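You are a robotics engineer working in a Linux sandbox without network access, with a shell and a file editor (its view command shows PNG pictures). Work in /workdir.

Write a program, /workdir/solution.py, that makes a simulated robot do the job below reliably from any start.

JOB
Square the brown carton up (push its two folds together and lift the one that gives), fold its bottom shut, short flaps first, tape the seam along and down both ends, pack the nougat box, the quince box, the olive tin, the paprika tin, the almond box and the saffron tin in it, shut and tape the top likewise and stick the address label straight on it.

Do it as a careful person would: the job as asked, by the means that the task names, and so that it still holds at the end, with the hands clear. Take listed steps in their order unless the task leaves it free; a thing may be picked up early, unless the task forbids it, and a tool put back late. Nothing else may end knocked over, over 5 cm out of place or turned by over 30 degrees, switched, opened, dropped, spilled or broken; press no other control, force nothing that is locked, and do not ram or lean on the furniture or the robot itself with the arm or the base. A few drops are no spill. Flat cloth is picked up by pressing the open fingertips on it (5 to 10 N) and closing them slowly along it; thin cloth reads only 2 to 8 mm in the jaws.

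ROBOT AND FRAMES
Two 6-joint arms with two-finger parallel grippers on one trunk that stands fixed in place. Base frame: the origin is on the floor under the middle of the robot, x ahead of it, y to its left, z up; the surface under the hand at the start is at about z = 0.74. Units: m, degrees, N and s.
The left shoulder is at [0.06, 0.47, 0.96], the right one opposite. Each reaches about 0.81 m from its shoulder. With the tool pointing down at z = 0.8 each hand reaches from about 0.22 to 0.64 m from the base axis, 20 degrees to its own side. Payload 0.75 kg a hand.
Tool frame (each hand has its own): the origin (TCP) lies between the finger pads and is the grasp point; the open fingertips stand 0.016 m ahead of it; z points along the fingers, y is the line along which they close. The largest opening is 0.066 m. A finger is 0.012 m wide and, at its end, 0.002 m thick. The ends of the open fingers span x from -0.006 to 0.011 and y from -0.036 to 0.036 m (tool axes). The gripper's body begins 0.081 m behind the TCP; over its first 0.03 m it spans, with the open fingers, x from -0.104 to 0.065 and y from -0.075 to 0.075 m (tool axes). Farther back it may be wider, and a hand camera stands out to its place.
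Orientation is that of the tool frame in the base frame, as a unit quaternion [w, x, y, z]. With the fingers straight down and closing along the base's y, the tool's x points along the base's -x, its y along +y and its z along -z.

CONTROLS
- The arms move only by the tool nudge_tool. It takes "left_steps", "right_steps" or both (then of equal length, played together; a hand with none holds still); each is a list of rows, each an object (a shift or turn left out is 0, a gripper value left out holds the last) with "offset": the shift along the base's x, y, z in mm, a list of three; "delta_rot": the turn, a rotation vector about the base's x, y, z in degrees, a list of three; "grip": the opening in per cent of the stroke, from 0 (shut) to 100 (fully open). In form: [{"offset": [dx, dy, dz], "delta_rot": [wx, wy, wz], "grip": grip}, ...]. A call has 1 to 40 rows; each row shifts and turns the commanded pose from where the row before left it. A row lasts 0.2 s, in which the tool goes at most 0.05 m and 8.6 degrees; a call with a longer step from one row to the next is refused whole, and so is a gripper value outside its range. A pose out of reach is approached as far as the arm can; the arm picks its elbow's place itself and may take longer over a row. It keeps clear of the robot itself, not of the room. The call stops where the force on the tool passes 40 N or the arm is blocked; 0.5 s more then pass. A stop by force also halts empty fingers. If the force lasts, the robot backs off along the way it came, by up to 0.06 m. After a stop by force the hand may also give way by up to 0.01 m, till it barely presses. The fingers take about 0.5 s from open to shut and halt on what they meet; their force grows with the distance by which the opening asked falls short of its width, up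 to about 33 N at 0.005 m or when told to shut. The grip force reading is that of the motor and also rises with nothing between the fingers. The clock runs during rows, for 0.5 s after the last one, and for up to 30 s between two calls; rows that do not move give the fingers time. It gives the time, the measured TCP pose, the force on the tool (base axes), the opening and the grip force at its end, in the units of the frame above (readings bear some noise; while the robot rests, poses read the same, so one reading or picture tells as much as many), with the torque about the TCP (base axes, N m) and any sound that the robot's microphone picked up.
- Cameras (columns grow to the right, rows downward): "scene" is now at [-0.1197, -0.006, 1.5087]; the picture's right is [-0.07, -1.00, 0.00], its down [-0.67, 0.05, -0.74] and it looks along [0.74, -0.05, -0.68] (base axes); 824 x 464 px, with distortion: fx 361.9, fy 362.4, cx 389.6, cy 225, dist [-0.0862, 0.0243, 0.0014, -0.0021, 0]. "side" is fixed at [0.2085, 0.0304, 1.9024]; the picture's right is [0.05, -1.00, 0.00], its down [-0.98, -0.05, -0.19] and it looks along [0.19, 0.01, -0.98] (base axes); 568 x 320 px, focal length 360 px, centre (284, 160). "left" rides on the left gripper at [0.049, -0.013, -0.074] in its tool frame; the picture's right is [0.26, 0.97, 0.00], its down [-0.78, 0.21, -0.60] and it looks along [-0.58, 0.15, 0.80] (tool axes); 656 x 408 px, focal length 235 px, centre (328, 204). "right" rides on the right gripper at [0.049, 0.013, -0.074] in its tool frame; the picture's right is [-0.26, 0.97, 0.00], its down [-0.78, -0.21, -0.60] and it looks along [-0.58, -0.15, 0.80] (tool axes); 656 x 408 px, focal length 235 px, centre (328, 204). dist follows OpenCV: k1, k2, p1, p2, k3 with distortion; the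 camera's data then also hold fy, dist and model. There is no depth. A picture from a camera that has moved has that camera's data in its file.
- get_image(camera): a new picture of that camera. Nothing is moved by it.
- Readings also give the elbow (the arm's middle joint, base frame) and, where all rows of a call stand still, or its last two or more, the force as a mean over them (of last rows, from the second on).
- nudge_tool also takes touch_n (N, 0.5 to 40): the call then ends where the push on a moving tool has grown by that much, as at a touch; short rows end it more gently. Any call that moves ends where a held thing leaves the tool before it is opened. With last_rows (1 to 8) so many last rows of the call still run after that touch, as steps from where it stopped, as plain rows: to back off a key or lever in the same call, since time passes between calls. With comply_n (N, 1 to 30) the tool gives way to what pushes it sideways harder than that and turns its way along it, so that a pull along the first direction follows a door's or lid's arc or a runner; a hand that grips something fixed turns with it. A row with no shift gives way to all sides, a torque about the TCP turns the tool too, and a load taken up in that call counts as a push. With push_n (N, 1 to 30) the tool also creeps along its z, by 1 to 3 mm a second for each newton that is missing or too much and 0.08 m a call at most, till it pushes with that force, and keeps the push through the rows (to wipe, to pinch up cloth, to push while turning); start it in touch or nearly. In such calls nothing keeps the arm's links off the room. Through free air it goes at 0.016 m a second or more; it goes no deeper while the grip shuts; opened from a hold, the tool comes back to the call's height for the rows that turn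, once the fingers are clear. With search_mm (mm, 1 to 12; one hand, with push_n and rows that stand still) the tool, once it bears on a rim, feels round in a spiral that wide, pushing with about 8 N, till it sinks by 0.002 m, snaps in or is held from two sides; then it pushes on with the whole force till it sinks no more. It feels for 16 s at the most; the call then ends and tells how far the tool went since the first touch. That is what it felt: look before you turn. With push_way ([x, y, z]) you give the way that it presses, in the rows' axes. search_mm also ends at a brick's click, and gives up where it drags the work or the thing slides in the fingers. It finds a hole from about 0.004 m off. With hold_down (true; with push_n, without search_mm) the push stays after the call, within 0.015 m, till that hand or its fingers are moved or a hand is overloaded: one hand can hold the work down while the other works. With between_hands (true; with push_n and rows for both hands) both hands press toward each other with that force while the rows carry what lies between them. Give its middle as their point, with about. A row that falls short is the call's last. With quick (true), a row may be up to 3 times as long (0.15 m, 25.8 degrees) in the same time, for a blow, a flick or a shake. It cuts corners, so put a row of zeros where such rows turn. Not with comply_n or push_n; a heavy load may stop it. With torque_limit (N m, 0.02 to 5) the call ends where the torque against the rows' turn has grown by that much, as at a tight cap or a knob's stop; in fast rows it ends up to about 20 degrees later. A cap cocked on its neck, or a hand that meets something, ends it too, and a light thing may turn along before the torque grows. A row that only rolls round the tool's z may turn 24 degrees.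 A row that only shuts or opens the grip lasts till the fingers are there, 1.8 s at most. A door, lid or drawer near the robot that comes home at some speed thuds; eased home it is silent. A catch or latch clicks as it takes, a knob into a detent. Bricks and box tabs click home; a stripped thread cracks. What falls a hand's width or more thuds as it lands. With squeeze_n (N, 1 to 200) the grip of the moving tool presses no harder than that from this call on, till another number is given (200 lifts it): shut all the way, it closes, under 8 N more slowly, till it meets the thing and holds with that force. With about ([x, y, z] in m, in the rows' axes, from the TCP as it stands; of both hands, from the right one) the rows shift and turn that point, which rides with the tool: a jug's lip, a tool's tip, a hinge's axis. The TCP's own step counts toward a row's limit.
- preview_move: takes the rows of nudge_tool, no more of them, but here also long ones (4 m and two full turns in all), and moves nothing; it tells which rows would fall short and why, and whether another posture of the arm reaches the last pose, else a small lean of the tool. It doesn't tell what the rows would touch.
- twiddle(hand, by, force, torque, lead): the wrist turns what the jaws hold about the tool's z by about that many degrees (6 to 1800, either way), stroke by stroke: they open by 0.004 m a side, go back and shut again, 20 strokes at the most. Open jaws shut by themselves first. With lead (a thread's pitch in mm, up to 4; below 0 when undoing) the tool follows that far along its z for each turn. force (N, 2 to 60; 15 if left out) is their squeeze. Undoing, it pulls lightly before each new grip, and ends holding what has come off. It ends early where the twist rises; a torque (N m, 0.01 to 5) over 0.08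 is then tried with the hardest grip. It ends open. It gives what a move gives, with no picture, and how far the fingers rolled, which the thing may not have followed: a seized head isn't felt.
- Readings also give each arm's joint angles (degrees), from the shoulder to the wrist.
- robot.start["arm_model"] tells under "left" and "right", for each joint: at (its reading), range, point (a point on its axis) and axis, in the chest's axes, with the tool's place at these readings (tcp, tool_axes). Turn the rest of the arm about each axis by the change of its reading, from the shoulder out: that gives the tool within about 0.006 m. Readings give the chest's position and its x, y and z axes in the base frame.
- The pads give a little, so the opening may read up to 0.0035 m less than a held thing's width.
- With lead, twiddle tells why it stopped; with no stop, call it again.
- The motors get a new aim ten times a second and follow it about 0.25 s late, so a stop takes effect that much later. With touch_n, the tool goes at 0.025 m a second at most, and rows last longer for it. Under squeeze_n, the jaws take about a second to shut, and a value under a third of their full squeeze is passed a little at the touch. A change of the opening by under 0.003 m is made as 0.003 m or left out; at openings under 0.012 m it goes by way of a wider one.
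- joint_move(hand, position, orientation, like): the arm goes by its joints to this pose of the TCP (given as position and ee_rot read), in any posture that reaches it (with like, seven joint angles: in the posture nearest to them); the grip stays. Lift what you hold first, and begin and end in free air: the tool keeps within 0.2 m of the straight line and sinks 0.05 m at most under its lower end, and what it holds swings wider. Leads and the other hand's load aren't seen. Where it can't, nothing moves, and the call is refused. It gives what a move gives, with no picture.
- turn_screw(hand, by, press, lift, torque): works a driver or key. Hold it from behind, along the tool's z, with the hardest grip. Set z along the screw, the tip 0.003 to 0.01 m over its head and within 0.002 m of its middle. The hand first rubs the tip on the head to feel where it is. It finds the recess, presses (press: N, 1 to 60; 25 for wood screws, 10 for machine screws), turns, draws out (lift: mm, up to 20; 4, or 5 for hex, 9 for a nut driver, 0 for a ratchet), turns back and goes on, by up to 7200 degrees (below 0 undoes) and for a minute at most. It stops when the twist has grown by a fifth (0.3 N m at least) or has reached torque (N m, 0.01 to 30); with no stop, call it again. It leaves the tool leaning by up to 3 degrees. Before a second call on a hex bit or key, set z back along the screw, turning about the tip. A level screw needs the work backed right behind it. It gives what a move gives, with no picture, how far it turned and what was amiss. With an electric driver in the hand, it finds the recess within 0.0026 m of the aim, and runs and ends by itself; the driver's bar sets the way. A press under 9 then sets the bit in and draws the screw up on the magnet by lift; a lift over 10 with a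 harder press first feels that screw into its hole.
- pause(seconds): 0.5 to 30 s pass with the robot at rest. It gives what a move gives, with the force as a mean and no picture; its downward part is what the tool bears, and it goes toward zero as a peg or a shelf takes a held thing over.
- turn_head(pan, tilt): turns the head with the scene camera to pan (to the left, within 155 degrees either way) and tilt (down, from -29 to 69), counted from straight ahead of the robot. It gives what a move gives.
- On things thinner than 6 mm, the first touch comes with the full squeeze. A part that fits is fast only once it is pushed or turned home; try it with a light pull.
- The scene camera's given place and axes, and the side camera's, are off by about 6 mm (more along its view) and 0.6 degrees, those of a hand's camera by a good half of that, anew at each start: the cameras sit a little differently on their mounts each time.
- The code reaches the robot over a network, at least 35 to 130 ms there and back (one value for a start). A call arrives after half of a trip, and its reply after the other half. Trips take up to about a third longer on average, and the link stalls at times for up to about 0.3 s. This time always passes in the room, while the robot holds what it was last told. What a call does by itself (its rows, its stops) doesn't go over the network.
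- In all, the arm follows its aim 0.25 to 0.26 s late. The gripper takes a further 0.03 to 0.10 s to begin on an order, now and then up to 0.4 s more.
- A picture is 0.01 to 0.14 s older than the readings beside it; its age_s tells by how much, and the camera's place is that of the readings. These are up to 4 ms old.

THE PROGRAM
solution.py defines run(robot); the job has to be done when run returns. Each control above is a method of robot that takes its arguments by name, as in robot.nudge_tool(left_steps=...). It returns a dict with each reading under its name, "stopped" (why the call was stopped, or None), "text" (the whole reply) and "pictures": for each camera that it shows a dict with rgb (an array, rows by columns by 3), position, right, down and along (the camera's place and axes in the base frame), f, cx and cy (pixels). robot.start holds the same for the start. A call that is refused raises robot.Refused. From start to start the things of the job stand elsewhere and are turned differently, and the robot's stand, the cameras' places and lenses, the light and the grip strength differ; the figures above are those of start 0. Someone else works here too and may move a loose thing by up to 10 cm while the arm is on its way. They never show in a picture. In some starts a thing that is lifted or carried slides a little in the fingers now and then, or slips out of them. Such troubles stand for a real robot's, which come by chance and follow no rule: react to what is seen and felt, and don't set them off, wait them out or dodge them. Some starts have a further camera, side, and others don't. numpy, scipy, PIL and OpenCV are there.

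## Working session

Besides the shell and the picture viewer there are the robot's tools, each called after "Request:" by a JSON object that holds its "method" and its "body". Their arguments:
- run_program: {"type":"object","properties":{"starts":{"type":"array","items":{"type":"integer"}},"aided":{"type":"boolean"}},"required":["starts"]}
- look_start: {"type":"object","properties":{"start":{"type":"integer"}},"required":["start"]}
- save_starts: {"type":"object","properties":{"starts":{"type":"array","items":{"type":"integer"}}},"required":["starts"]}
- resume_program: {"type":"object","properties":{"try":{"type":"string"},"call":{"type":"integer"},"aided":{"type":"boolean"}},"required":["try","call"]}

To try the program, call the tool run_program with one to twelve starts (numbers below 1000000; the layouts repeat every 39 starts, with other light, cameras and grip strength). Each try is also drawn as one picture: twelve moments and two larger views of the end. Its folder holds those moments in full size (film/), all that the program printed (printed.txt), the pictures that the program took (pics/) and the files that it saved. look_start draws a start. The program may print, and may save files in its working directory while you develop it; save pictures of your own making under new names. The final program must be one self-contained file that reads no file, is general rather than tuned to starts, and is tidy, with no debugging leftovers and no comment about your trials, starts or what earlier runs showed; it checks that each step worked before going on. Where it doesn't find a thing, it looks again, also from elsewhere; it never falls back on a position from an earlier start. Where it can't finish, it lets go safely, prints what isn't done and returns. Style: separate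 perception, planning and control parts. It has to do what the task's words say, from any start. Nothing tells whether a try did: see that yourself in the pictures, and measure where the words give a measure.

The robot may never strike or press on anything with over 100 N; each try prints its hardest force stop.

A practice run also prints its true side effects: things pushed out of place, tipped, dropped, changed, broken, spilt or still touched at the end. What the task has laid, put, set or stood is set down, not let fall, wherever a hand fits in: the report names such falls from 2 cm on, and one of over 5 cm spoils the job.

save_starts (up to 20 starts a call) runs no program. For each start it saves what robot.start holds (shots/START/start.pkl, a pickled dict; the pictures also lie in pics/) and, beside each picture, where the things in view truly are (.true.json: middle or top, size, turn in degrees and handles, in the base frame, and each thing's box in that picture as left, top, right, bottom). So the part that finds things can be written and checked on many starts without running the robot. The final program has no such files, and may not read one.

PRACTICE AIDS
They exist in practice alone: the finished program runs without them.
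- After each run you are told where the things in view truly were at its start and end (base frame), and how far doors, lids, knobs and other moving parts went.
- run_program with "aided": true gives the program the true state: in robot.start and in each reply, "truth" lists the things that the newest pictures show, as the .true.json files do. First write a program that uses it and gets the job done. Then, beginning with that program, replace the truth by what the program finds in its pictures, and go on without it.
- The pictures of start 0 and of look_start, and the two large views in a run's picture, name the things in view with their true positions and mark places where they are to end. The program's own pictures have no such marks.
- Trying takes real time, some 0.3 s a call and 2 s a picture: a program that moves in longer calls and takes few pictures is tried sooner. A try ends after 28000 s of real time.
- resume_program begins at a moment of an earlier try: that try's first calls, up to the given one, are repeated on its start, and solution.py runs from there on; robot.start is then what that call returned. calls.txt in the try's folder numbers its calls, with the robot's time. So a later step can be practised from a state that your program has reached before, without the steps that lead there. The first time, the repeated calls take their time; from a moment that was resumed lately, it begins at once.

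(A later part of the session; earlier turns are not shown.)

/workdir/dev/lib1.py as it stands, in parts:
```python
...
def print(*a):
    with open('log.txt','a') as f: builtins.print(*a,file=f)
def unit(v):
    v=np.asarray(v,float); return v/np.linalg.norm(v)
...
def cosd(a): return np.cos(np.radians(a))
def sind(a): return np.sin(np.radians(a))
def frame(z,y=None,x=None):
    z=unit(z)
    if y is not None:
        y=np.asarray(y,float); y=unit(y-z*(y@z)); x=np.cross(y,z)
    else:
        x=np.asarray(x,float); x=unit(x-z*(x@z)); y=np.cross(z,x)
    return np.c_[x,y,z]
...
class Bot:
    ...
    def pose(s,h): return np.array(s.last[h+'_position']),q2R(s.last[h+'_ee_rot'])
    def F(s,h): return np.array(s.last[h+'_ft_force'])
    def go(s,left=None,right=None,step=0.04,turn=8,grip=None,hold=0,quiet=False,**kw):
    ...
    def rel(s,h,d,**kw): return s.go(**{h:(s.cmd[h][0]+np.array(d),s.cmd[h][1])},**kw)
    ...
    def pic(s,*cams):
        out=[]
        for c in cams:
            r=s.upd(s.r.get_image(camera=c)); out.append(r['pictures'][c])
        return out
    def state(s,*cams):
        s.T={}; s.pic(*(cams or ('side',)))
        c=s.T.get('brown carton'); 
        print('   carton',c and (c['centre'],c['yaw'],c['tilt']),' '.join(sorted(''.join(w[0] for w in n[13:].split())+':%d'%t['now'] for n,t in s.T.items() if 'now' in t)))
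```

View /workdir/tmp/a.png

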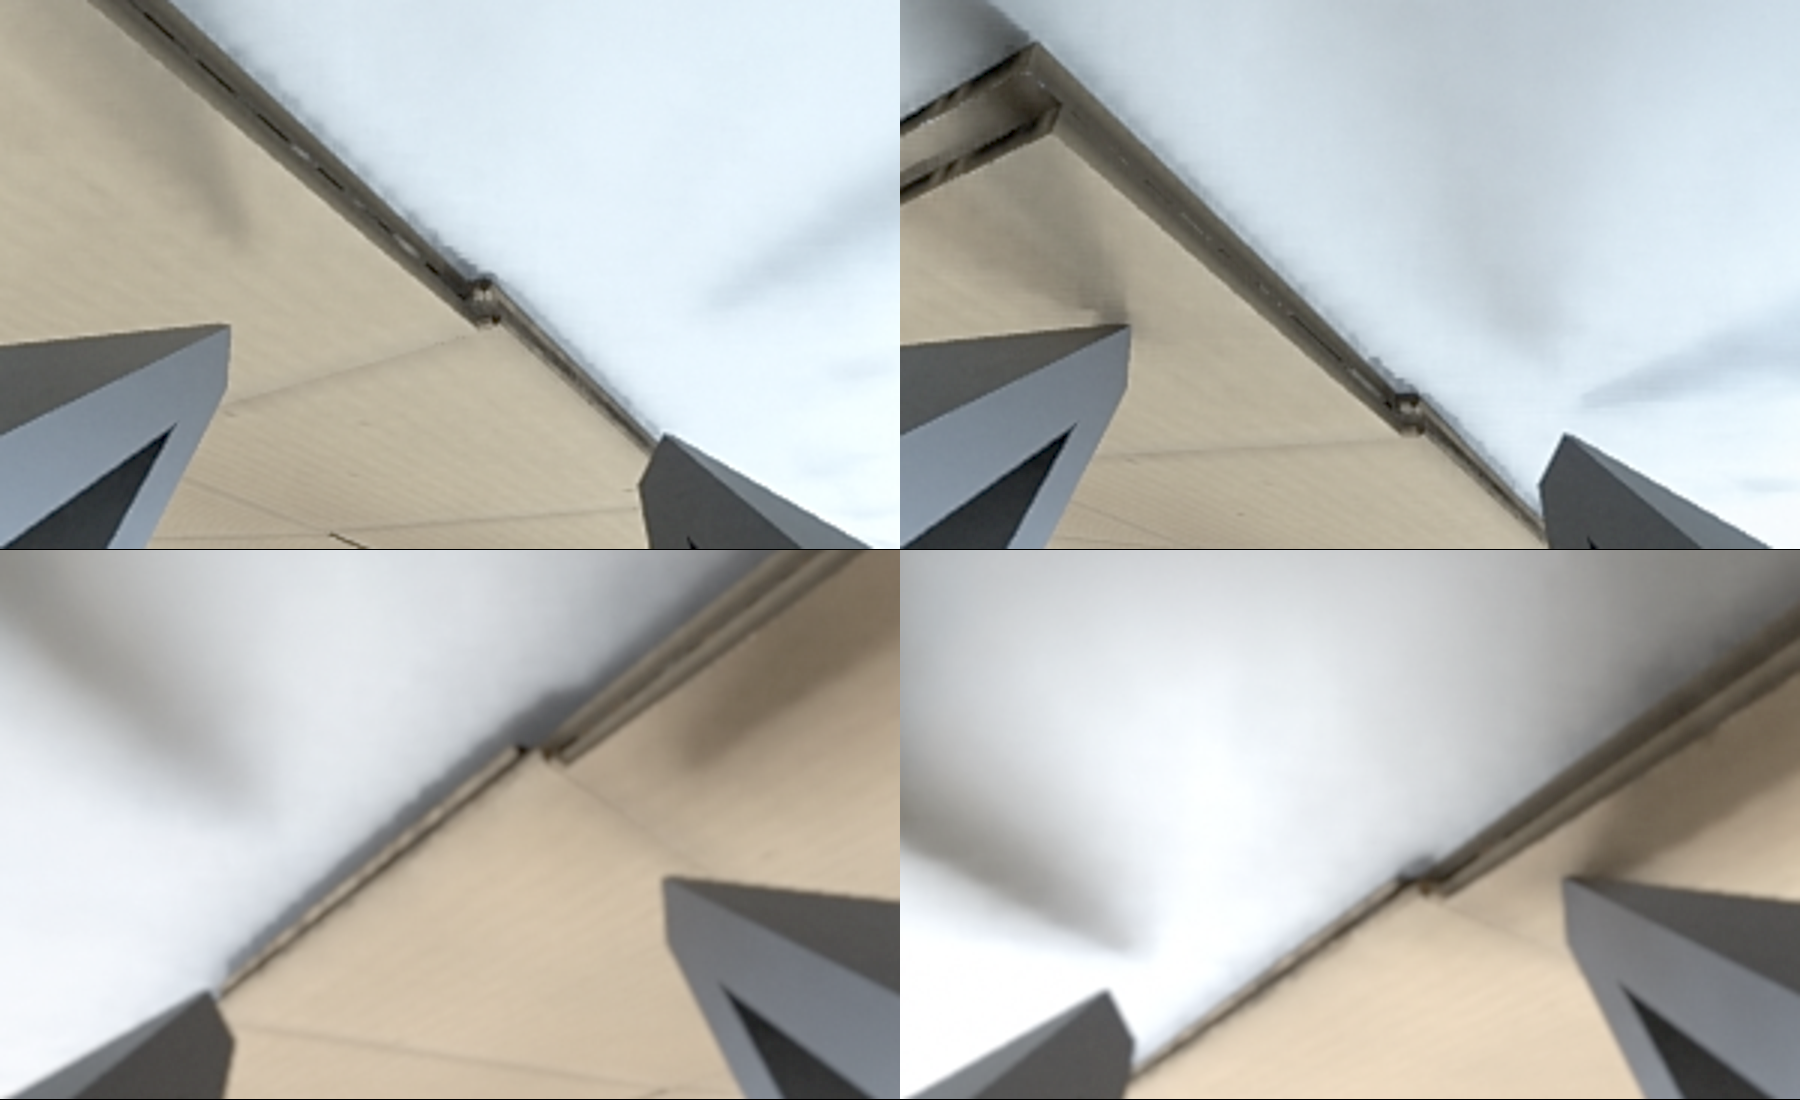

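```bash
cd /workdir && ls && cat dev/kin.py && cat dev/lib1.py && cat dev/mk.sh dev/p.sh dev/mont.py && ls runs tmp
```

```text
dev
pics
runs
shots
solution.py
start0
tmp
import numpy as np
from scipy.spatial.transform import Rotation as Rot
L1,L2,L3=0.3058,0.300,0.1997
OFF=11.28
SH={'left':np.array([0.06,0.47,0.96]),'right':np.array([0.06,-0.47,0.96])}
LIM=np.array([[-175,175],[-104,70],[2,178],[-175,175],[-105,126],[-175,175]],float)
def Rx(a): c,s=np.cos(np.radians(a)),np.sin(np.radians(a)); return np.array([[1,0,0],[0,c,-s],[0,s,c]])
def Ry(a): c,s=np.cos(np.radians(a)),np.sin(np.radians(a)); return np.array([[c,0,s],[0,1,0],[-s,0,c]])
def Rz(a): c,s=np.cos(np.radians(a)),np.sin(np.radians(a)); return np.array([[c,-s,0],[s,c,0],[0,0,1]])
T0=np.array([[0,0,1],[0,1,0],[-1,0,0]],float)  # tool axes in last link (x along)
def fk(h,q):
    m=1 if h=='right' else -1
    R1=Rz(m*q[0]); R2=R1@Ry(q[1]+OFF-90); el=SH[h]+R2[:,0]*L1
    R3=R2@Ry(q[2]-OFF); w=el+R3[:,0]*L2
    R6=R3@Rx(m*q[3])@Ry(q[4])@Rx(m*q[5])
    return w+R6[:,0]*L3,R6@T0,el,w
def ik(h,p,R,flip=False):
    m=1 if h=='right' else -1
    w=p-R[:,2]*L3; d=w-SH[h]; r=np.hypot(d[0],d[1]); D=np.linalg.norm(d)
    if D>L1+L2-1e-4: return None
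    a1=np.degrees(np.arctan2(d[1],d[0]))
    bend=np.degrees(np.arccos((D*D-L1*L1-L2*L2)/(2*L1*L2)))
    up=np.degrees(np.arctan2(d[2],r))+np.degrees(np.arctan2(L2*np.sin(np.radians(bend)),L1+L2*np.cos(np.radians(bend))))
    R3=Rz(a1)@Ry(-up+bend); M=R3.T@R@T0.T
    b=np.degrees(np.arccos(np.clip(M[0,0],-1,1))); a=np.degrees(np.arctan2(M[1,0],-M[2,0])); c=np.degrees(np.arctan2(M[0,1],M[0,2]))
    if flip: b=-b; a=(a+360)%360-180; c=(c+360)%360-180
    return np.array([m*a1,90-up-OFF,bend+OFF,m*a,b,m*c])
def margin(q): return -99 if q is None else float(np.min(np.minimum(q-LIM[:,0],LIM[:,1]-q)))
if __name__=='__main__':
    import pickle
    np.set_printoptions(precision=4,suppress=True)
    for s in range(4):
        st=pickle.load(open(f'/workdir/shots/{s}/start.pkl','rb'))
        for h in ('left','right'):
            a=st['arm_model'][h]; q=np.delete(a['at'],2); p,R,el,w=fk(h,q)
            print(q,p-st[h+'_position'],np.abs(R-np.array(a['tool_axes']).T).max(),np.abs(R-np.array(a['tool_axes'])).max(),ik(h,p,R)-q)
import numpy as np, time, json, pickle
from scipy.spatial.transform import Rotation as Rot, Slerp
from PIL import Image
np.set_printoptions(precision=4, suppress=True, linewidth=200)
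X,Y,Z=np.eye(3)
import builtins
def print(*a):
    with open('log.txt','a') as f: builtins.print(*a,file=f)
def unit(v):
    v=np.asarray(v,float); return v/np.linalg.norm(v)
def q2R(q): return Rot.from_quat([q[1],q[2],q[3],q[0]]).as_matrix()
def R2q(R):
    x,y,z,w=Rot.from_matrix(R).as_quat(); return [float(w),float(x),float(y),float(z)]
def rot(axis,deg): return Rot.from_rotvec(unit(axis)*np.radians(deg)).as_matrix()
def rv(R): return np.degrees(Rot.from_matrix(R).as_rotvec())
def vr(w): return Rot.from_rotvec(np.radians(w)).as_matrix()
def cosd(a): return np.cos(np.radians(a))
def sind(a): return np.sin(np.radians(a))
def frame(z,y=None,x=None):
    z=unit(z)
    if y is not None:
        y=np.asarray(y,float); y=unit(y-z*(y@z)); x=np.cross(y,z)
    else:
        x=np.asarray(x,float); x=unit(x-z*(x@z)); y=np.cross(z,x)
    return np.c_[x,y,z]
DOWN=frame([0,0,-1],y=[0,1,0])
HANDS=('left','right')
class Bot:
    def __init__(s,robot):
        s.r=robot; s.last=robot.start; s.cmd={}; s.T={}
        for h in HANDS: s.cmd[h]=s.pose(h)
        s.upd(robot.start)
    def upd(s,r):
        if 'left_position' in r: s.last=r
        for t in r.get('truth') or []: s.T[t['name']]=t
        return r
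    def pose(s,h): return np.array(s.last[h+'_position']),q2R(s.last[h+'_ee_rot'])
    def F(s,h): return np.array(s.last[h+'_ft_force'])
    def go(s,left=None,right=None,step=0.04,turn=8,grip=None,hold=0,quiet=False,**kw):
        P={h:(v if isinstance(v,list) else [v]) for h,v in (('left',left),('right',right)) if v is not None}
        n=max(len(v) for v in P.values()); rows={h:[] for h in P}; cur=dict(s.cmd); track={h:[] for h in P}
        for h in P:
            for p,R in P[h]:
                q=ik(h,np.array(p,float),R if R is not None else cur[h][1])
                if margin(q)<0: print('!! ik',h,p,q); break
        for i in range(n):
            tg={h:P[h][min(i,len(P[h])-1)] for h in P}
            tg={h:(np.array(p,float),cur[h][1] if R is None else R) for h,(p,R) in tg.items()}
            k=max(int(max(1,np.ceil(np.linalg.norm(tg[h][0]-cur[h][0])/step-1e-6),np.ceil(np.linalg.norm(rv(tg[h][1]@cur[h][1].T))/turn-1e-6))) for h in P)
            for h in P:
                d=(tg[h][0]-cur[h][0])/k; w=rv(tg[h][1]@cur[h][1].T)/k
                for j in range(k):
                    rows[h].append({'offset':(d*1000).tolist(),'delta_rot':w.tolist()}); track[h].append((cur[h][0]+d*(j+1),vr(w*(j+1))@cur[h][1]))
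                cur[h]=tg[h]
        for h in P:
            for j in range(hold): rows[h].append({}); track[h].append(cur[h])
            g=grip.get(h) if isinstance(grip,dict) else grip
            if g is not None: rows[h][0]['grip']=g
        N=len(next(iter(rows.values())))
        for a in range(0,N,40):
            r=s.upd(s.r.nudge_tool(**{h+'_steps':rows[h][a:a+40] for h in P},**kw))
            for h in P: s.cmd[h]=track[h][min(a+40,N)-1]
            if r['stopped']:
                for h in P: s.cmd[h]=s.pose(h)
                break
        if not quiet:
            for h in P:
                p,R=s.pose(h)
                print(f"t{r['time_s']} {h} at",p,'err',((p-cur[h][0])*1000).round(1),rv(R@cur[h][1].T).round(1),'F',r[h+'_ft_force'],'w',r[h+'_gripper_width'],(r['stopped'] or '')[:60],r.get('sound',''))
        return r
    def rel(s,h,d,**kw): return s.go(**{h:(s.cmd[h][0]+np.array(d),s.cmd[h][1])},**kw)
    def grip(s,h,g,**kw):
        r=s.upd(s.r.nudge_tool(**{h+'_steps':[{'grip':g}]},**kw)); print('grip',h,g,r[h+'_gripper_width'],r[h+'_grip_force'],r['stopped']); return r
    def pic(s,*cams):
        out=[]
        for c in cams:
            r=s.upd(s.r.get_image(camera=c)); out.append(r['pictures'][c])
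        return out
    def state(s,*cams):
        s.T={}; s.pic(*(cams or ('side',)))
        c=s.T.get('brown carton'); 
        print('   carton',c and (c['centre'],c['yaw'],c['tilt']),' '.join(sorted(''.join(w[0] for w in n[13:].split())+':%d'%t['now'] for n,t in s.T.items() if 'now' in t)))
#!/bin/bash
cd /workdir; (sed '/^if __name__/,$d' dev/kin.py; cat dev/lib1.py; cat "$@") > solution.py
#!/bin/bash
cd /workdir; d=$(ls -d runs/* | tail -1); echo $d; cut -c1-${1:-190} $d/log.txt | head -${2:-80}; ls $d/pics | grep png | tr '\n' ' '
import sys,glob
from PIL import Image, ImageDraw
def mont(files,out,cols=2,w=800):
    ims=[Image.open(f).convert('RGB') for f in files]
    h=max(int(im.height*w/im.width) for im in ims)
    W=Image.new('RGB',(w*cols,h*((len(ims)+cols-1)//cols)))
    for i,(f,im) in enumerate(zip(files,ims)):
        im=im.resize((w,int(im.height*w/im.width)),Image.LANCZOS)
        d=ImageDraw.Draw(im); d.rectangle((0,0,150,14),fill=(0,0,0)); d.text((2,2),f.split('/')[-1],fill=(255,255,0))
        W.paste(im,(w*(i%cols),h*(i//cols)))
    W.save(out)
if __name__=='__main__':
    mont(sys.argv[4:],sys.argv[1],int(sys.argv[2]),int(sys.argv[3]))
runs:
003_start0
004_start0
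005_start11
006_start17
007_start17
008_start17
009_start17
010_start17
011_start17
012_start17
013_start17

tmp:
a.png
b.png
c.png
e.py
k.py
m0.png
m1.png
sum.py
```

View /workdir/start0/pics/000_scene.png

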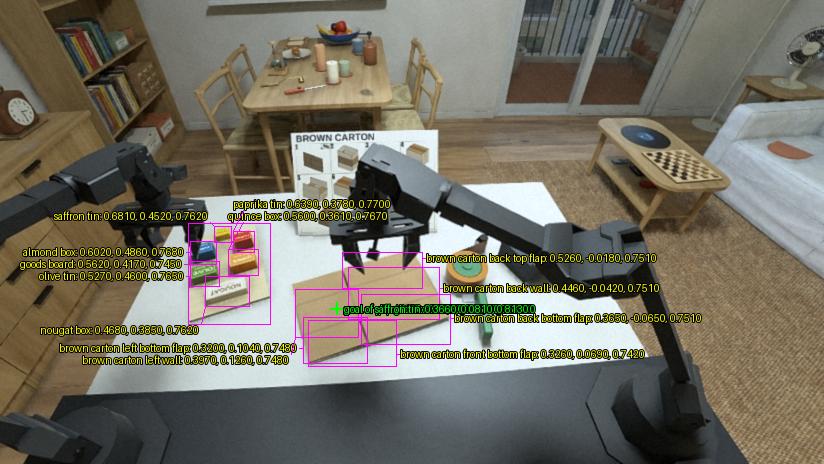

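```bash
cd /workdir && cat tmp/e.py && dev/p.sh && cat runs/007_start17/calls.txt | cut -c1-200 | tail -12 && python3 -c "
import json
t=json.load(open('shots/17/pics/000_scene.true.json'))
for x in (t if isinstance(t,list) else t.get('things',t)): print(x)
" | cut -c1-330
```

```text
def run(robot):
    b=Bot(robot); b.state(); c=b.T['brown carton']; C=np.array(c['centre']); u=np.array([cosd(c['yaw']),sind(c['yaw']),0]); v=np.cross(Z,u); C[2]=0.74
    b.go(left=(b.cmd['left'][0]+Z*0.06,None),right=(b.cmd['right'][0]+Z*0.06,None))
    for h,F,s in (('left',C-u*0.105,1),('right',C+u*0.245,-1)):
        for az,t in ((40,42),(75,42)):
            d=u*s*cosd(az)+v*sind(az); R=frame(-Z*cosd(t)+d*sind(t),x=-Z)
            tgt=F-v*(0.05 if az<60 else 0.118)
            p=tgt+d*0.0+Z*0.036
            b.go(**{h:(p+Z*0.03,R)}); b.go(**{h:(p,R)}); b.pic(h)
        b.rel(h,Z*0.1)
runs/013_start17
   carton ([0.392, 0.137, 0.742], -91.0, 0) lbf:0 ltf:0 lw:2 rbf:0 rtf:0 rw:2
t21.4 left at [0.3897 0.2712 0.8124] err [-3.6  1.9 -7.7] [0.4 0.9 0. ] F [-0.5, 0.5, -2.0] w 0.066  
t21.4 right at [ 0.3849 -0.148   0.8061] err [ -3.5  -2.2 -11.1] [-0.8  1.1  0.1] F [0.1, -0.1, -1.8] w 0.066  
t23.2 left at [0.3471 0.245  0.8057] err [ 3.3  2.1 -0.3] [ 1.2  0.  -0.1] F [0.7, -1.0, -1.5] w 0.066  
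t24.0 left at [0.3458 0.2462 0.7793] err [2.  3.3 3.3] [0.9 0.2 0.5] F [-1.0, 0.7, 1.2] w 0.066  
t25.1 left at [0.3366 0.2459 0.7825] err [ 60.7   1.9 -23.5] [  0.1   1.2 -27.8] F [1.8, -1.1, -3.4] w 0.066  
t25.9 left at [0.3379 0.2411 0.7668] err [62.  -2.9 -9.2] [ -1.8  -0.  -28.2] F [-5.9, 5.6, 20.6] w 0.066  
t27.2 left at [0.3319 0.2478 0.848 ] err [ 56.    3.8 -28. ] [  0.3   1.6 -27.8] F [0.0, -0.4, -1.7] w 0.066  
t29.1 right at [ 0.3511 -0.1165  0.8041] err [13.4 -9.4 -1.9] [-5.8  2.3  9.2] F [3.3, 2.1, -1.3] w 0.066  
t30.0 right at [ 0.3529 -0.1148  0.7845] err [15.2 -7.7  8.5] [-5.   1.7  8.8] F [0.6, 0.1, 0.8] w 0.066  
t31.0 right at [ 0.3446 -0.1161  0.7791] err [ 74.9 -10.2 -26.9] [-4.4  4.2 40.2] F [2.2, 1.4, -0.9] w 0.066  
t31.8 right at [ 0.3439 -0.1125  0.7627] err [ 74.2  -6.6 -13.3] [-3.2  3.3 40.5] F [-4.8, -6.4, 12.7] w 0.066  
t33.5 right at [ 0.3435 -0.1178  0.8157] err [ 73.8 -11.9 -60.3] [-4.8  3.8 39.9] F [1.9, 2.0, -2.2] w 0.066  
026_side.png 031_left.png 034_left.png 039_right.png 042_right.png 45 31.1 s get_image
46 32.7 s nudge_tool
47 32.8 s get_image
48 32.9 s get_image
49 34.1 s nudge_tool
50 34.2 s get_image
51 34.3 s get_image
52 36.1 s nudge_tool
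53 36.2 s get_image
54 36.3 s get_image
55 41.9 s pause
56 42.0 s get_image
{'name': 'brown carton', 'centre': [0.406, 0.068, 0.742], 'size': [0.21, 0.096, 0.004], 'yaw': -90.0, 'tilt': 0, 'foot_top_z': [0.74, 0.743]}
{'name': 'nougat box', 'centre': [0.415, 0.449, 0.762], 'size': [0.1, 0.042, 0.024], 'yaw': 79.0, 'tilt': 0, 'foot_top_z': [0.75, 0.774], 'box': [156, 175, 201, 195]}
{'name': 'brown carton inside', 'top': [0.363, 0.068, 0.813], 'size': [0.198, 0.128], 'yaw': -90.0}
{'name': 'quince box', 'centre': [0.484, 0.383, 0.767], 'size': [0.066, 0.046, 0.034], 'yaw': 79.0, 'tilt': 0, 'foot_top_z': [0.75, 0.784], 'box': [188, 148, 222, 170]}
{'name': 'olive tin', 'centre': [0.503, 0.485, 0.765], 'size': [0.066, 0.044, 0.03], 'yaw': 79.0, 'tilt': 0, 'foot_top_z': [0.75, 0.78], 'box': [153, 150, 185, 170]}
{'name': 'paprika tin', 'centre': [0.56, 0.358, 0.77], 'size': [0.05, 0.036, 0.04], 'yaw': 79.0, 'tilt': 0, 'foot_top_z': [0.75, 0.79], 'box': [203, 126, 228, 146]}
{'name': 'almond box', 'centre': [0.582, 0.469, 0.768], 'size': [0.06, 0.04, 0.036], 'yaw': 79.0, 'tilt': 0, 'foot_top_z': [0.75, 0.786], 'box': [162, 126, 193, 147]}
{'name': 'saffron tin', 'centre': [0.634, 0.401, 0.762], 'size': [0.042, 0.034, 0.024], 'yaw': 79.0, 'tilt': 0, 'foot_top_z': [0.75, 0.774], 'box': [194, 114, 214, 128]}
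{'name': 'address label', 'centre': [0.437, -0.415, 0.815], 'size': [0.06, 0.09, 0.0], 'yaw': -90.0, 'tilt': 0, 'foot_top_z': [0.814, 0.816], 'box': [482, 110, 513, 138]}
{'name': 'brown carton back bottom flap', 'centre': [0.322, -0.072, 0.751], 'handles': [[0.294, -0.106, 0.751]], 'moves': 'turns', 'axis': [0.0, -1.0, 0.0], 'pivot': [0.357, -0.072, 0.751], 'now': 0.0, 'shut_open': [90.0, 0.0], 'box': [339, 172, 421, 206]}
{'name': 'brown carton front bottom flap', 'centre': [0.322, 0.068, 0.742], 'handles': [[0.294, 0.102, 0.742]], 'moves': 'turns', 'axis': [0.0, 1.0, 0.0], 'pivot': [0.357, 0.068, 0.742], 'now': 0.0, 'shut_open': [90.0, 0.0], 'box': [287, 184, 367, 216]}
{'name': 'brown carton left bottom flap', 'centre': [0.326, 0.103, 0.748], 'handles': [[0.298, 0.081, 0.749]], 'moves': 'turns', 'axis': [0.0, -1.0, 0.03], 'pivot': [0.361, 0.103, 0.748], 'now': 0.0, 'shut_open': [90.0, 0.0], 'box': [286, 181, 340, 214]}
{'name': 'brown carton back wall', 'centre': [0.405, -0.072, 0.751], 'moves': 'turns', 'axis': [-1.0, 0.0, 0.0], 'pivot': [0.405, -0.177, 0.749], 'now': 178.0, 'shut_open': [90.0, 0.0], 'box': [334, 144, 416, 183]}
{'name': 'brown carton left wall', 'centre': [0.406, 0.103, 0.748], 'moves': 'turns', 'axis': [-1.0, 0.0, 0.0], 'pivot': [0.406, 0.033, 0.749], 'now': 2.0, 'shut_open': [90.0, 0.0], 'box': [284, 155, 338, 191]}
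{'name': 'goods board', 'centre': [0.513, 0.43, 0.745], 'size': [0.2, 0.3, 0.01], 'yaw': 79.0, 'tilt': 0, 'foot_top_z': [0.74, 0.75], 'box': [141, 116, 240, 207]}
{'name': 'brown carton back top flap', 'centre': [0.489, -0.072, 0.751], 'handles': [[0.517, -0.072, 0.751]], 'moves': 'turns', 'axis': [0.0, 1.0, 0.0], 'pivot': [0.454, -0.072, 0.751], 'now': 0.0, 'shut_open': [90.0, 0.0], 'box': [333, 126, 408, 153]}
```

```bash
cd /workdir && ls runs/012_start17 runs/011_start17 && cut -c1-170 runs/011_start17/log.txt | head -40; echo; cut -c1-170 runs/012_start17/log.txt | head -40
```

```text
runs/011_start17:
calls.txt
film
film.png
pics
printed.txt
solution.py

runs/012_start17:
calls.txt
film
film.png
log.txt
pics
printed.txt
solution.py

   carton ([0.392, 0.137, 0.742], -91.0, 0) lbf:0 ltf:0 lw:2 rbf:0 rtf:0 rw:2
t21.4 right at [ 0.3843 -0.1487  0.8082] err [-4.1 -2.9 -9. ] [-0.6  1.  -0.1] F [-0.7, -0.5, -2.4] w 0.066  
t24.4 right at [ 0.3866 -0.1253  0.816 ] err [-0.8 -1.3 -6.3] [-1.9  0.5  0.2] F [2.6, 1.4, -1.5] w 0.032  
t25.4 right at [ 0.3895 -0.1232  0.7827] err [2.1 0.8 5.4] [-1.  -0.2 -0.4] F [0.1, -0.3, 1.7] w 0.032  
t27.3 right at [ 0.3875 -0.1247  0.7593] err [ 0.1 -0.7 22. ] [-1.2  0.6 -0.4] F [0.7, 1.2, 2.6] w 0.0315 stopped in row 1 (right hand): the force on the tool changed 
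t28.3 left at [0.3913 0.2549 0.7605] err [-1.7  3.6  0.4] [ 0.2 -0.  -0.2] F [-3.0, 1.4, 1.7] w 0.066  
t29.5 right at [ 0.3854 -0.1016  0.7607] err [-2.5 -1.9  1.4] [-0.2 -0.4  0.1] F [-2.1, -2.0, 0.6] w 0.032  
   carton ([0.392, 0.137, 0.742], -91.0, 0) bw:178 lbf:0 ltf:0 lw:2 rbf:0 rtf:0 rw:2
t30.5 right at [ 0.387  -0.0943  0.7595] err [-1.1 -4.6  0.2] [-0.3 -0.3 -0.1] F [-3.6, -4.2, 2.6] w 0.032  
   carton ([0.392, 0.141, 0.742], -91.0, 0) bw:178 lbf:0 ltf:0 lw:2 rbf:0 rtf:0 rw:2
t31.7 right at [ 0.387  -0.0937  0.7599] err [-1.1 -4.3 -9.2] [-1.3  0.2 -0.4] F [2.3, -1.2, -2.2] w 0.0322  
   carton ([0.392, 0.142, 0.742], -91.0, 0) bw:178 lbf:0 ltf:0 lw:2 rbf:0 rtf:0 rw:2
t33.0 right at [ 0.3878 -0.0929  0.7682] err [ -0.3  -4.6 -10.6] [-1.2  0.2 -0.3] F [2.4, -1.2, -2.1] w 0.0325  
   carton ([0.392, 0.142, 0.744], -91.0, 1) bw:178 lbf:0 ltf:0 lw:2 rbf:0 rtf:0 rw:2
t34.3 right at [ 0.388  -0.0931  0.7774] err [ -0.2  -6.5 -11. ] [-1.2  0.3 -0.5] F [1.0, -0.4, -3.0] w 0.0322  
   carton ([0.392, 0.142, 0.747], -91.0, 3) bw:178 lbf:0 ltf:0 lw:2 rbf:0 rtf:0 rw:2
t36.0 right at [ 0.3882 -0.0916  0.7935] err [ -0.1 -10.3 -13.7] [-1.5  0.7 -0.8] F [0.2, -3.3, -2.7] w 0.0322  
   carton ([0.392, 0.142, 0.752], -91.0, 6) bw:178 lbf:0 ltf:0 lw:2 rbf:0 rtf:0 rw:2
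t37.9 right at [ 0.3877 -0.0798  0.8146] err [ -0.7  -8.8 -14.7] [-1.5  0.8 -0.7] F [-0.7, -1.3, -2.9] w 0.0322  
   carton ([0.392, 0.144, 0.762], -91.0, 10) bw:178 lbf:0 ltf:0 lw:2 rbf:0 rtf:0 rw:2
t39.8 right at [ 0.3874 -0.0637  0.8351] err [ -1.3  -6.7 -14.2] [-1.5  0.6 -0.6] F [1.3, -1.9, -3.0] w 0.0322  
   carton ([0.393, 0.146, 0.771], -90.0, 16) bw:178 lbf:0 ltf:0 lw:2 rbf:0 rtf:0 rw:2
t42.7 right at [ 0.3909 -0.0241  0.8772] err [ 1.6 -4.4 -3.3] [-0.6 -0.2 -0.3] F [-2.4, -4.0, 0.7] w 0.0322  
   carton ([0.395, 0.153, 0.789], -90.0, 26) bbf:0 btf:0 bw:178 lw:2 rbf:0 rtf:0 rw:2
t46.0 right at [0.3909 0.0232 0.8939] err [ 0.8 -2.8 -3.3] [-0.9 -0.4  0.1] F [-4.0, -4.3, 0.7] w 0.033  
   carton ([0.401, 0.159, 0.801], -90.0, 34) bbf:0 btf:0 bw:178 lbf:0 ltf:0 lw:2 rbf:0 rtf:0 rw:2
t48.1 right at [ 0.3895 -0.0212  0.9135] err [  0.2   2.8 -13.7] [-1.4  0.7  0. ] F [2.6, 3.3, -1.6] w 0.0307  
   carton ([0.398, 0.136, 0.8], -90.0, 34) bbf:0 btf:0 bw:178 lbf:0 ltf:0 lw:2 rbf:0
   carton ([0.398, 0.136, 0.8], -90.0, 34) bbf:0 btf:0 bw:178 lbf:0 ltf:0 lw:2 rbf:0cut: runs/011_start17/log.txt: No such file or directory
```

```bash
cd /workdir && sed -n '/^def run/,$p' runs/012_start17/solution.py; echo ------; sed -n '/^def run/,$p' runs/011_start17/solution.py; cut -c1-170 runs/011_start17/printed.txt | head -50
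```

```text
def run(robot):
    b=Bot(robot); b.state(); c=b.T['brown carton']; C=np.array(c['centre']); u=np.array([cosd(c['yaw']),sind(c['yaw']),0]); v=np.cross(Z,u); C[2]=0.74
    b.rel('right',[0,0,0.06])
    RR=frame(-Z*cosd(35)-u*sind(35),x=-v)
    R0=C+u*0.265
    o=RR[:,1]*0.016*np.sign(RR[2,1])
    b.go(right=tip(R0+Z*0.06+o,RR),grip=48)
    b.go(right=tip(R0+Z*0.015+o,RR))
    b.rel('right',[0,0,-0.04],touch_n=4)
    b.rel('left',u*0.018,step=0.01)
    b.rel('right',-u*0.025,step=0.01);  b.state('side','right')
    b.rel('right',-u*0.01);  b.state('side','right')
    p0=b.cmd['right'][0]
    for th in (4,8,12,20,30,40,60,80):
        b.go(right=(p0+0.14*(Z*sind(th)+u*(cosd(th)-1)),RR),step=0.005); b.state('side','scene','right')
    b.rel('right',u*0.05+Z*0.03,step=0.01); b.state('side','scene')
    robot.pause(seconds=5); b.state()
------
def run(robot):
    b=Bot(robot); b.state(); c=b.T['brown carton']; C=np.array(c['centre']); u=np.array([cosd(c['yaw']),sind(c['yaw']),0]); v=np.cross(Z,u); C[2]=0.74
    b.rel('right',[0,0,0.06])
    RR=frame(-Z*cosd(35)-u*sind(35),x=-v)
    R0=C+u*0.265
    o=RR[:,1]*0.016*np.sign(RR[2,1])
    b.go(right=tip(R0+Z*0.06+o,RR),grip=48)
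    b.go(right=tip(R0+Z*0.015+o,RR))
    b.rel('right',[0,0,-0.04],touch_n=4)
    b.rel('left',u*0.018,step=0.01)
    b.rel('right',-u*0.06,touch_n=5);  b.state('side','right')
    b.rel('right',-u*0.006);  b.state('side','right')
    p0=b.cmd['right'][0]
    for th in (4,8,12,16,20,30,40,60,80):
        b.go(right=(p0+0.14*(Z*sind(th)+u*(cosd(th)-1)),RR),step=0.005); b.state('side','scene','right')
    b.rel('right',u*0.05+Z*0.03,step=0.01); b.state('side','scene')
    robot.pause(seconds=5); b.state()
   carton ([0.392, 0.137, 0.742], -91.0, 0) lbf:0 ltf:0 lw:2 rbf:0 rtf:0 rw:2
t21.4 right at [ 0.3843 -0.1487  0.8082] err [-4.1 -2.9 -9. ] [-0.6  1.  -0.1] F [-0.7, -0.5, -2.4] M [0.03, 0.01, 0.0] w 0.066  
t24.4 right at [ 0.3872 -0.1255  0.8159] err [-0.2 -1.5 -6.4] [-1.8  0.5 -0.1] F [2.6, 1.4, -1.5] M [-0.02, -0.06, 0.09] w 0.032  
t25.4 right at [ 0.3895 -0.1235  0.7828] err [2.1 0.5 5.5] [-1.  -0.1 -0.5] F [-0.3, -0.6, 1.8] M [0.03, 0.06, 0.0] w 0.032  
t27.4 right at [ 0.3881 -0.1252  0.7593] err [ 0.7 -1.2 22. ] [-1.2  0.4 -0.6] F [1.3, 1.3, 2.8] M [0.03, -0.02, 0.06] w 0.0315 stopped in row 1 (right hand): the force o
t28.3 left at [0.3912 0.2545 0.7611] err [-1.8  3.2  1. ] [ 0.2 -0.  -0. ] F [-2.5, 1.1, 0.8] M [-0.05, -0.03, -0.02] w 0.066  
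t29.5 right at [ 0.3882 -0.1224  0.7602] err [ -0.9 -57.2   0.9] [-0.1 -0.3  0.2] F [1.2, 2.1, -0.5] M [-0.03, -0.06, -0.05] w 0.032 stopped in row 1 (right hand): the fo
   carton ([0.392, 0.137, 0.742], -91.0, 0) bw:178 lbf:0 ltf:0 lw:2 rbf:0 rtf:0 rw:2
t30.5 right at [ 0.3859 -0.1207  0.7598] err [-2.4 -4.3 -0.4] [-0.1  0.2  0.1] F [-0.9, -0.7, 0.4] M [0.01, 0.03, 0.03] w 0.032  
   carton ([0.392, 0.137, 0.742], -91.0, 0) bw:178 lbf:0 ltf:0 lw:2 rbf:0 rtf:0 rw:2
t31.8 right at [ 0.3829 -0.1188  0.762 ] err [-5.4 -2.7 -8. ] [-0.8  1.   0.1] F [2.8, 1.2, -1.8] M [-0.02, 0.02, 0.0] w 0.032  
   carton ([0.392, 0.137, 0.742], -91.0, 0) bw:178 lbf:0 ltf:0 lw:2 rbf:0 rtf:0 rw:2
t33.1 right at [ 0.3844 -0.1181  0.7722] err [-3.9 -3.1 -7.5] [-0.7  0.6  0.1] F [1.6, 0.8, -1.5] M [0.0, -0.08, -0.02] w 0.032  
   carton ([0.392, 0.137, 0.742], -91.0, 0) bw:178 lbf:0 ltf:0 lw:2 rbf:0 rtf:0 rw:2
t34.4 right at [ 0.3846 -0.1183  0.7802] err [-3.8 -5.  -9.1] [-0.8  0.8  0. ] F [0.2, 0.7, -2.4] M [0.02, -0.02, 0.01] w 0.032  
   carton ([0.392, 0.137, 0.742], -91.0, 0) bw:178 lbf:0 ltf:0 lw:2 rbf:0 rtf:0 rw:2
t35.6 right at [ 0.3843 -0.1186  0.7876] err [ -4.1  -7.6 -11.2] [-1.   1.1 -0.2] F [1.2, -0.4, -2.0] M [0.0, -0.07, -0.02] w 0.032  
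   carton ([0.392, 0.137, 0.742], -91.0, 0) bw:178 lbf:0 ltf:0 lw:2 rbf:0 rtf:0 rw:2
t36.9 right at [ 0.384  -0.1153  0.7967] err [ -4.5  -7.3 -11.4] [-1.   1.1 -0.2] F [-0.4, 0.1, -1.8] M [-0.03, -0.05, -0.02] w 0.032  
   carton ([0.392, 0.137, 0.742], -91.0, 0) bw:178 lbf:0 ltf:0 lw:2 rbf:0 rtf:0 rw:2
t38.8 right at [ 0.3843 -0.1038  0.8181] err [ -4.3  -6.2 -12.1] [-1.   1.1 -0.1] F [-0.2, -0.5, -3.0] M [0.01, -0.07, 0.02] w 0.032  
   carton ([0.392, 0.137, 0.742], -91.0, 0) bw:178 lbf:0 ltf:0 lw:2 rbf:0 rtf:0 rw:2
t40.7 right at [ 0.3843 -0.0898  0.8374] err [ -4.6  -6.1 -12.8] [-1.2  1.1 -0.1] F [0.2, -0.1, -1.8] M [0.0, -0.04, 0.03] w 0.032  
   carton ([0.392, 0.137, 0.742], -91.0, 0) bw:178 fbf:0 lbf:0 ltf:0 lw:2 rbf:0 rtf:0 rw:2
t43.6 right at [ 0.3879 -0.0514  0.8742] err [-1.6 -5.  -7.2] [-0.8  0.6 -0. ] F [-1.6, -1.1, -0.5] M [0.0, -0.07, 0.03] w 0.032  
   carton ([0.392, 0.137, 0.742], -91.0, 0) btf:0 bw:178 fbf:0 ftf:0 lbf:0 ltf:0 lw:2 rw:2
t46.5 right at [ 0.3896 -0.0044  0.8945] err [-0.7 -3.7 -3.6] [-0.6  0.1 -0.1] F [-1.9, -4.7, 0.3] M [0.02, -0.03, 0.01] w 0.032  
   carton ([0.392, 0.137, 0.742], -91.0, 0) btf:0 bw:178 fbf:0 ftf:0 lbf:0 ltf:0 lw:2
t48.6 right at [ 0.388  -0.0485  0.9181] err [ -1.5   2.2 -10. ] [-1.   0.7  0. ] F [2.3, 2.7, 0.3] M [-0.02, -0.04, -0.04] w 0.032  
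   carton ([0.392, 0.137, 0.742], -91.0, 0) btf:0 bw:178 fbf:0 ftf:0 lbf:0 ltf:0 lw:2
   carton ([0.392, 0.137, 0.742], -91.0, 0) btf:0 bw:178 fbf:0 ftf:0 lbf:0 ltf:0 lw:2
```

```bash
cd /workdir && cat >> dev/lib1.py <<'EOF'
def tip(p,R): return (np.array(p,float)-R[:,2]*0.016,R)
def short(b,*hs):
    return ' '.join(f"{h[0]}:{(b.pose(h)[0]*1000).round().astype(int).tolist()} F{b.F(h).round().astype(int).tolist()}" for h in hs)
EOF
cat > tmp/e.py <<'EOF'
def run(robot):
    b=Bot(robot); b.state(); c=b.T['brown carton']; C=np.array(c['centre']); u=np.array([cosd(c['yaw']),sind(c['yaw']),0]); v=np.cross(Z,u); C[2]=0.74
    q=dict(quiet=True)
    b.rel('right',[0,0,0.06],**q)
    RR=frame(-Z*cosd(35)-u*sind(35),x=-v)
    R0=C+u*0.265
    o=RR[:,1]*0.016*np.sign(RR[2,1])
    b.go(right=tip(R0+Z*0.06+o,RR),grip=48,**q)
    b.go(right=tip(R0+Z*0.015+o,RR),**q)
    b.rel('right',[0,0,-0.04],touch_n=4,**q)
    b.rel('left',u*0.018-Z*0.008,step=0.01,**q)
    b.rel('right',-u*0.035,step=0.01,**q)
    b.rel('right',Z*0.07-u*0.012,step=0.01,**q); print(short(b,'left','right')); b.state('side','right')
    for i in range(9):
        d=unit(-u-Z*0.12)
        r=b.go(left=(b.cmd['left'][0]+u*0.006,None),right=(b.cmd['right'][0]+d*0.008,None),step=0.004,**q); print(short(b,'left','right'),r['stopped']); b.state('side')
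        if r['stopped']: break
    b.pic('scene','left','right')
EOF
dev/mk.sh tmp/e.py
```

```text
(no output)
```

Request:
{"method": "resume_program", "body": {"try": "007_start17", "call": 20, "aided": true}}

```text
start 17: the program ran to its end; ended at 42 s after 31 calls; force stops 1, the hardest at 41 N; side effects: parcel left is still touched; picture: runs/014_start17/film.png
truly, at the start (base frame, m): brown carton middle [0.406, 0.068, 0.742], turned -90.0 degrees; nougat box middle [0.415, 0.449, 0.762], turned 79.0 degrees; brown carton inside top [0.363, 0.068, 0.813], turned -90.0 degrees; quince box middle [0.484, 0.383, 0.767], turned 79.0 degrees; olive tin middle [0.503, 0.485, 0.765], turned 79.0 degrees; paprika tin middle [0.56, 0.358, 0.77], turned 79.0 degrees; almond box middle [0.582, 0.469, 0.768], turned 79.0 degrees; saffron tin middle [0.634, 0.401, 0.762], turned 79.0 degrees; address label middle [0.437, -0.415, 0.815], turned -90.0 degrees; brown carton back bottom flap middle [0.322, -0.072, 0.751], turned to 0.0 degrees (shut 90.0, open 0.0); brown carton front bottom flap middle [0.322, 0.068, 0.742], turned to 0.0 degrees (shut 90.0, open 0.0); brown carton left bottom flap middle [0.326, 0.103, 0.748], turned to 0.0 degrees (shut 90.0, open 0.0); brown carton back wall middle [0.405, -0.072, 0.751], turned to 178.0 degrees (shut 90.0, open 0.0); brown carton left wall middle [0.406, 0.103, 0.748], turned to 2.0 degrees (shut 90.0, open 0.0); goods board middle [0.513, 0.43, 0.745], turned 79.0 degrees; brown carton back top flap middle [0.489, -0.072, 0.751], turned to 0.0 degrees (shut 90.0, open 0.0)
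truly, at the end (base frame, m): brown carton middle [0.39, 0.104, 0.742], turned -89.0 degrees; nougat box middle [0.415, 0.449, 0.762], turned 79.0 degrees; brown carton inside top [0.348, 0.103, 0.813], turned -89.0 degrees; quince box middle [0.484, 0.383, 0.767], turned 79.0 degrees; olive tin middle [0.503, 0.485, 0.765], turned 79.0 degrees; paprika tin middle [0.56, 0.358, 0.77], turned 79.0 degrees; almond box middle [0.582, 0.469, 0.768], turned 79.0 degrees; saffron tin middle [0.634, 0.401, 0.762], turned 79.0 degrees; address label middle [0.437, -0.415, 0.815], turned -90.0 degrees; brown carton back wall middle [0.393, -0.036, 0.751], turned to 178.0 degrees (shut 90.0, open 0.0); brown carton left wall middle [0.39, 0.139, 0.748], turned to 2.0 degrees (shut 90.0, open 0.0); brown carton back top flap middle [0.477, -0.034, 0.751], turned to 0.0 degrees (shut 90.0, open 0.0); brown carton left top flap middle [0.469, 0.141, 0.748], turned to 0.0 degrees (shut 90.0, open 0.0); brown carton left bottom flap middle [0.31, 0.138, 0.748], turned to 0.0 degrees (shut 90.0, open 0.0); brown carton back bottom flap middle [0.309, -0.037, 0.751], turned to 0.0 degrees (shut 90.0, open 0.0); brown carton front top flap middle [0.474, 0.106, 0.742], turned to 0.0 degrees (shut 90.0, open 0.0)
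truly, parts that move: brown carton back bottom flap turns from 90 (shut) to 0 (open) degrees: 0 at the start, 0 to 0 on the way, 0 at the end; brown carton front bottom flap turns from 90 (shut) to 0 (open) degrees: 0 at the start, 0 to 0 on the way, 0 at the end; brown carton left bottom flap turns from 90 (shut) to 0 (open) degrees: 0 at the start, 0 to 0 on the way, 0 at the end; brown carton back wall turns from 90 (shut) to 0 (open) degrees: 178 at the start, 178 to 178 on the way, 178 at the end; brown carton left wall turns from 90 (shut) to 0 (open) degrees: 2 at the start, 2 to 2 on the way, 2 at the end; brown carton back top flap turns from 90 (shut) to 0 (open) degrees: 0 at the start, 0 to 0 on the way, 0 at the end; brown carton right wall turns from 90 (shut) to 0 (open) degrees: 2 at the start, 2 to 2 on the way, 2 at the end; brown carton left top flap turns from 90 (shut) to 0 (open) degrees: 0 at the start, 0 to 0 on the way, 0 at the end
```

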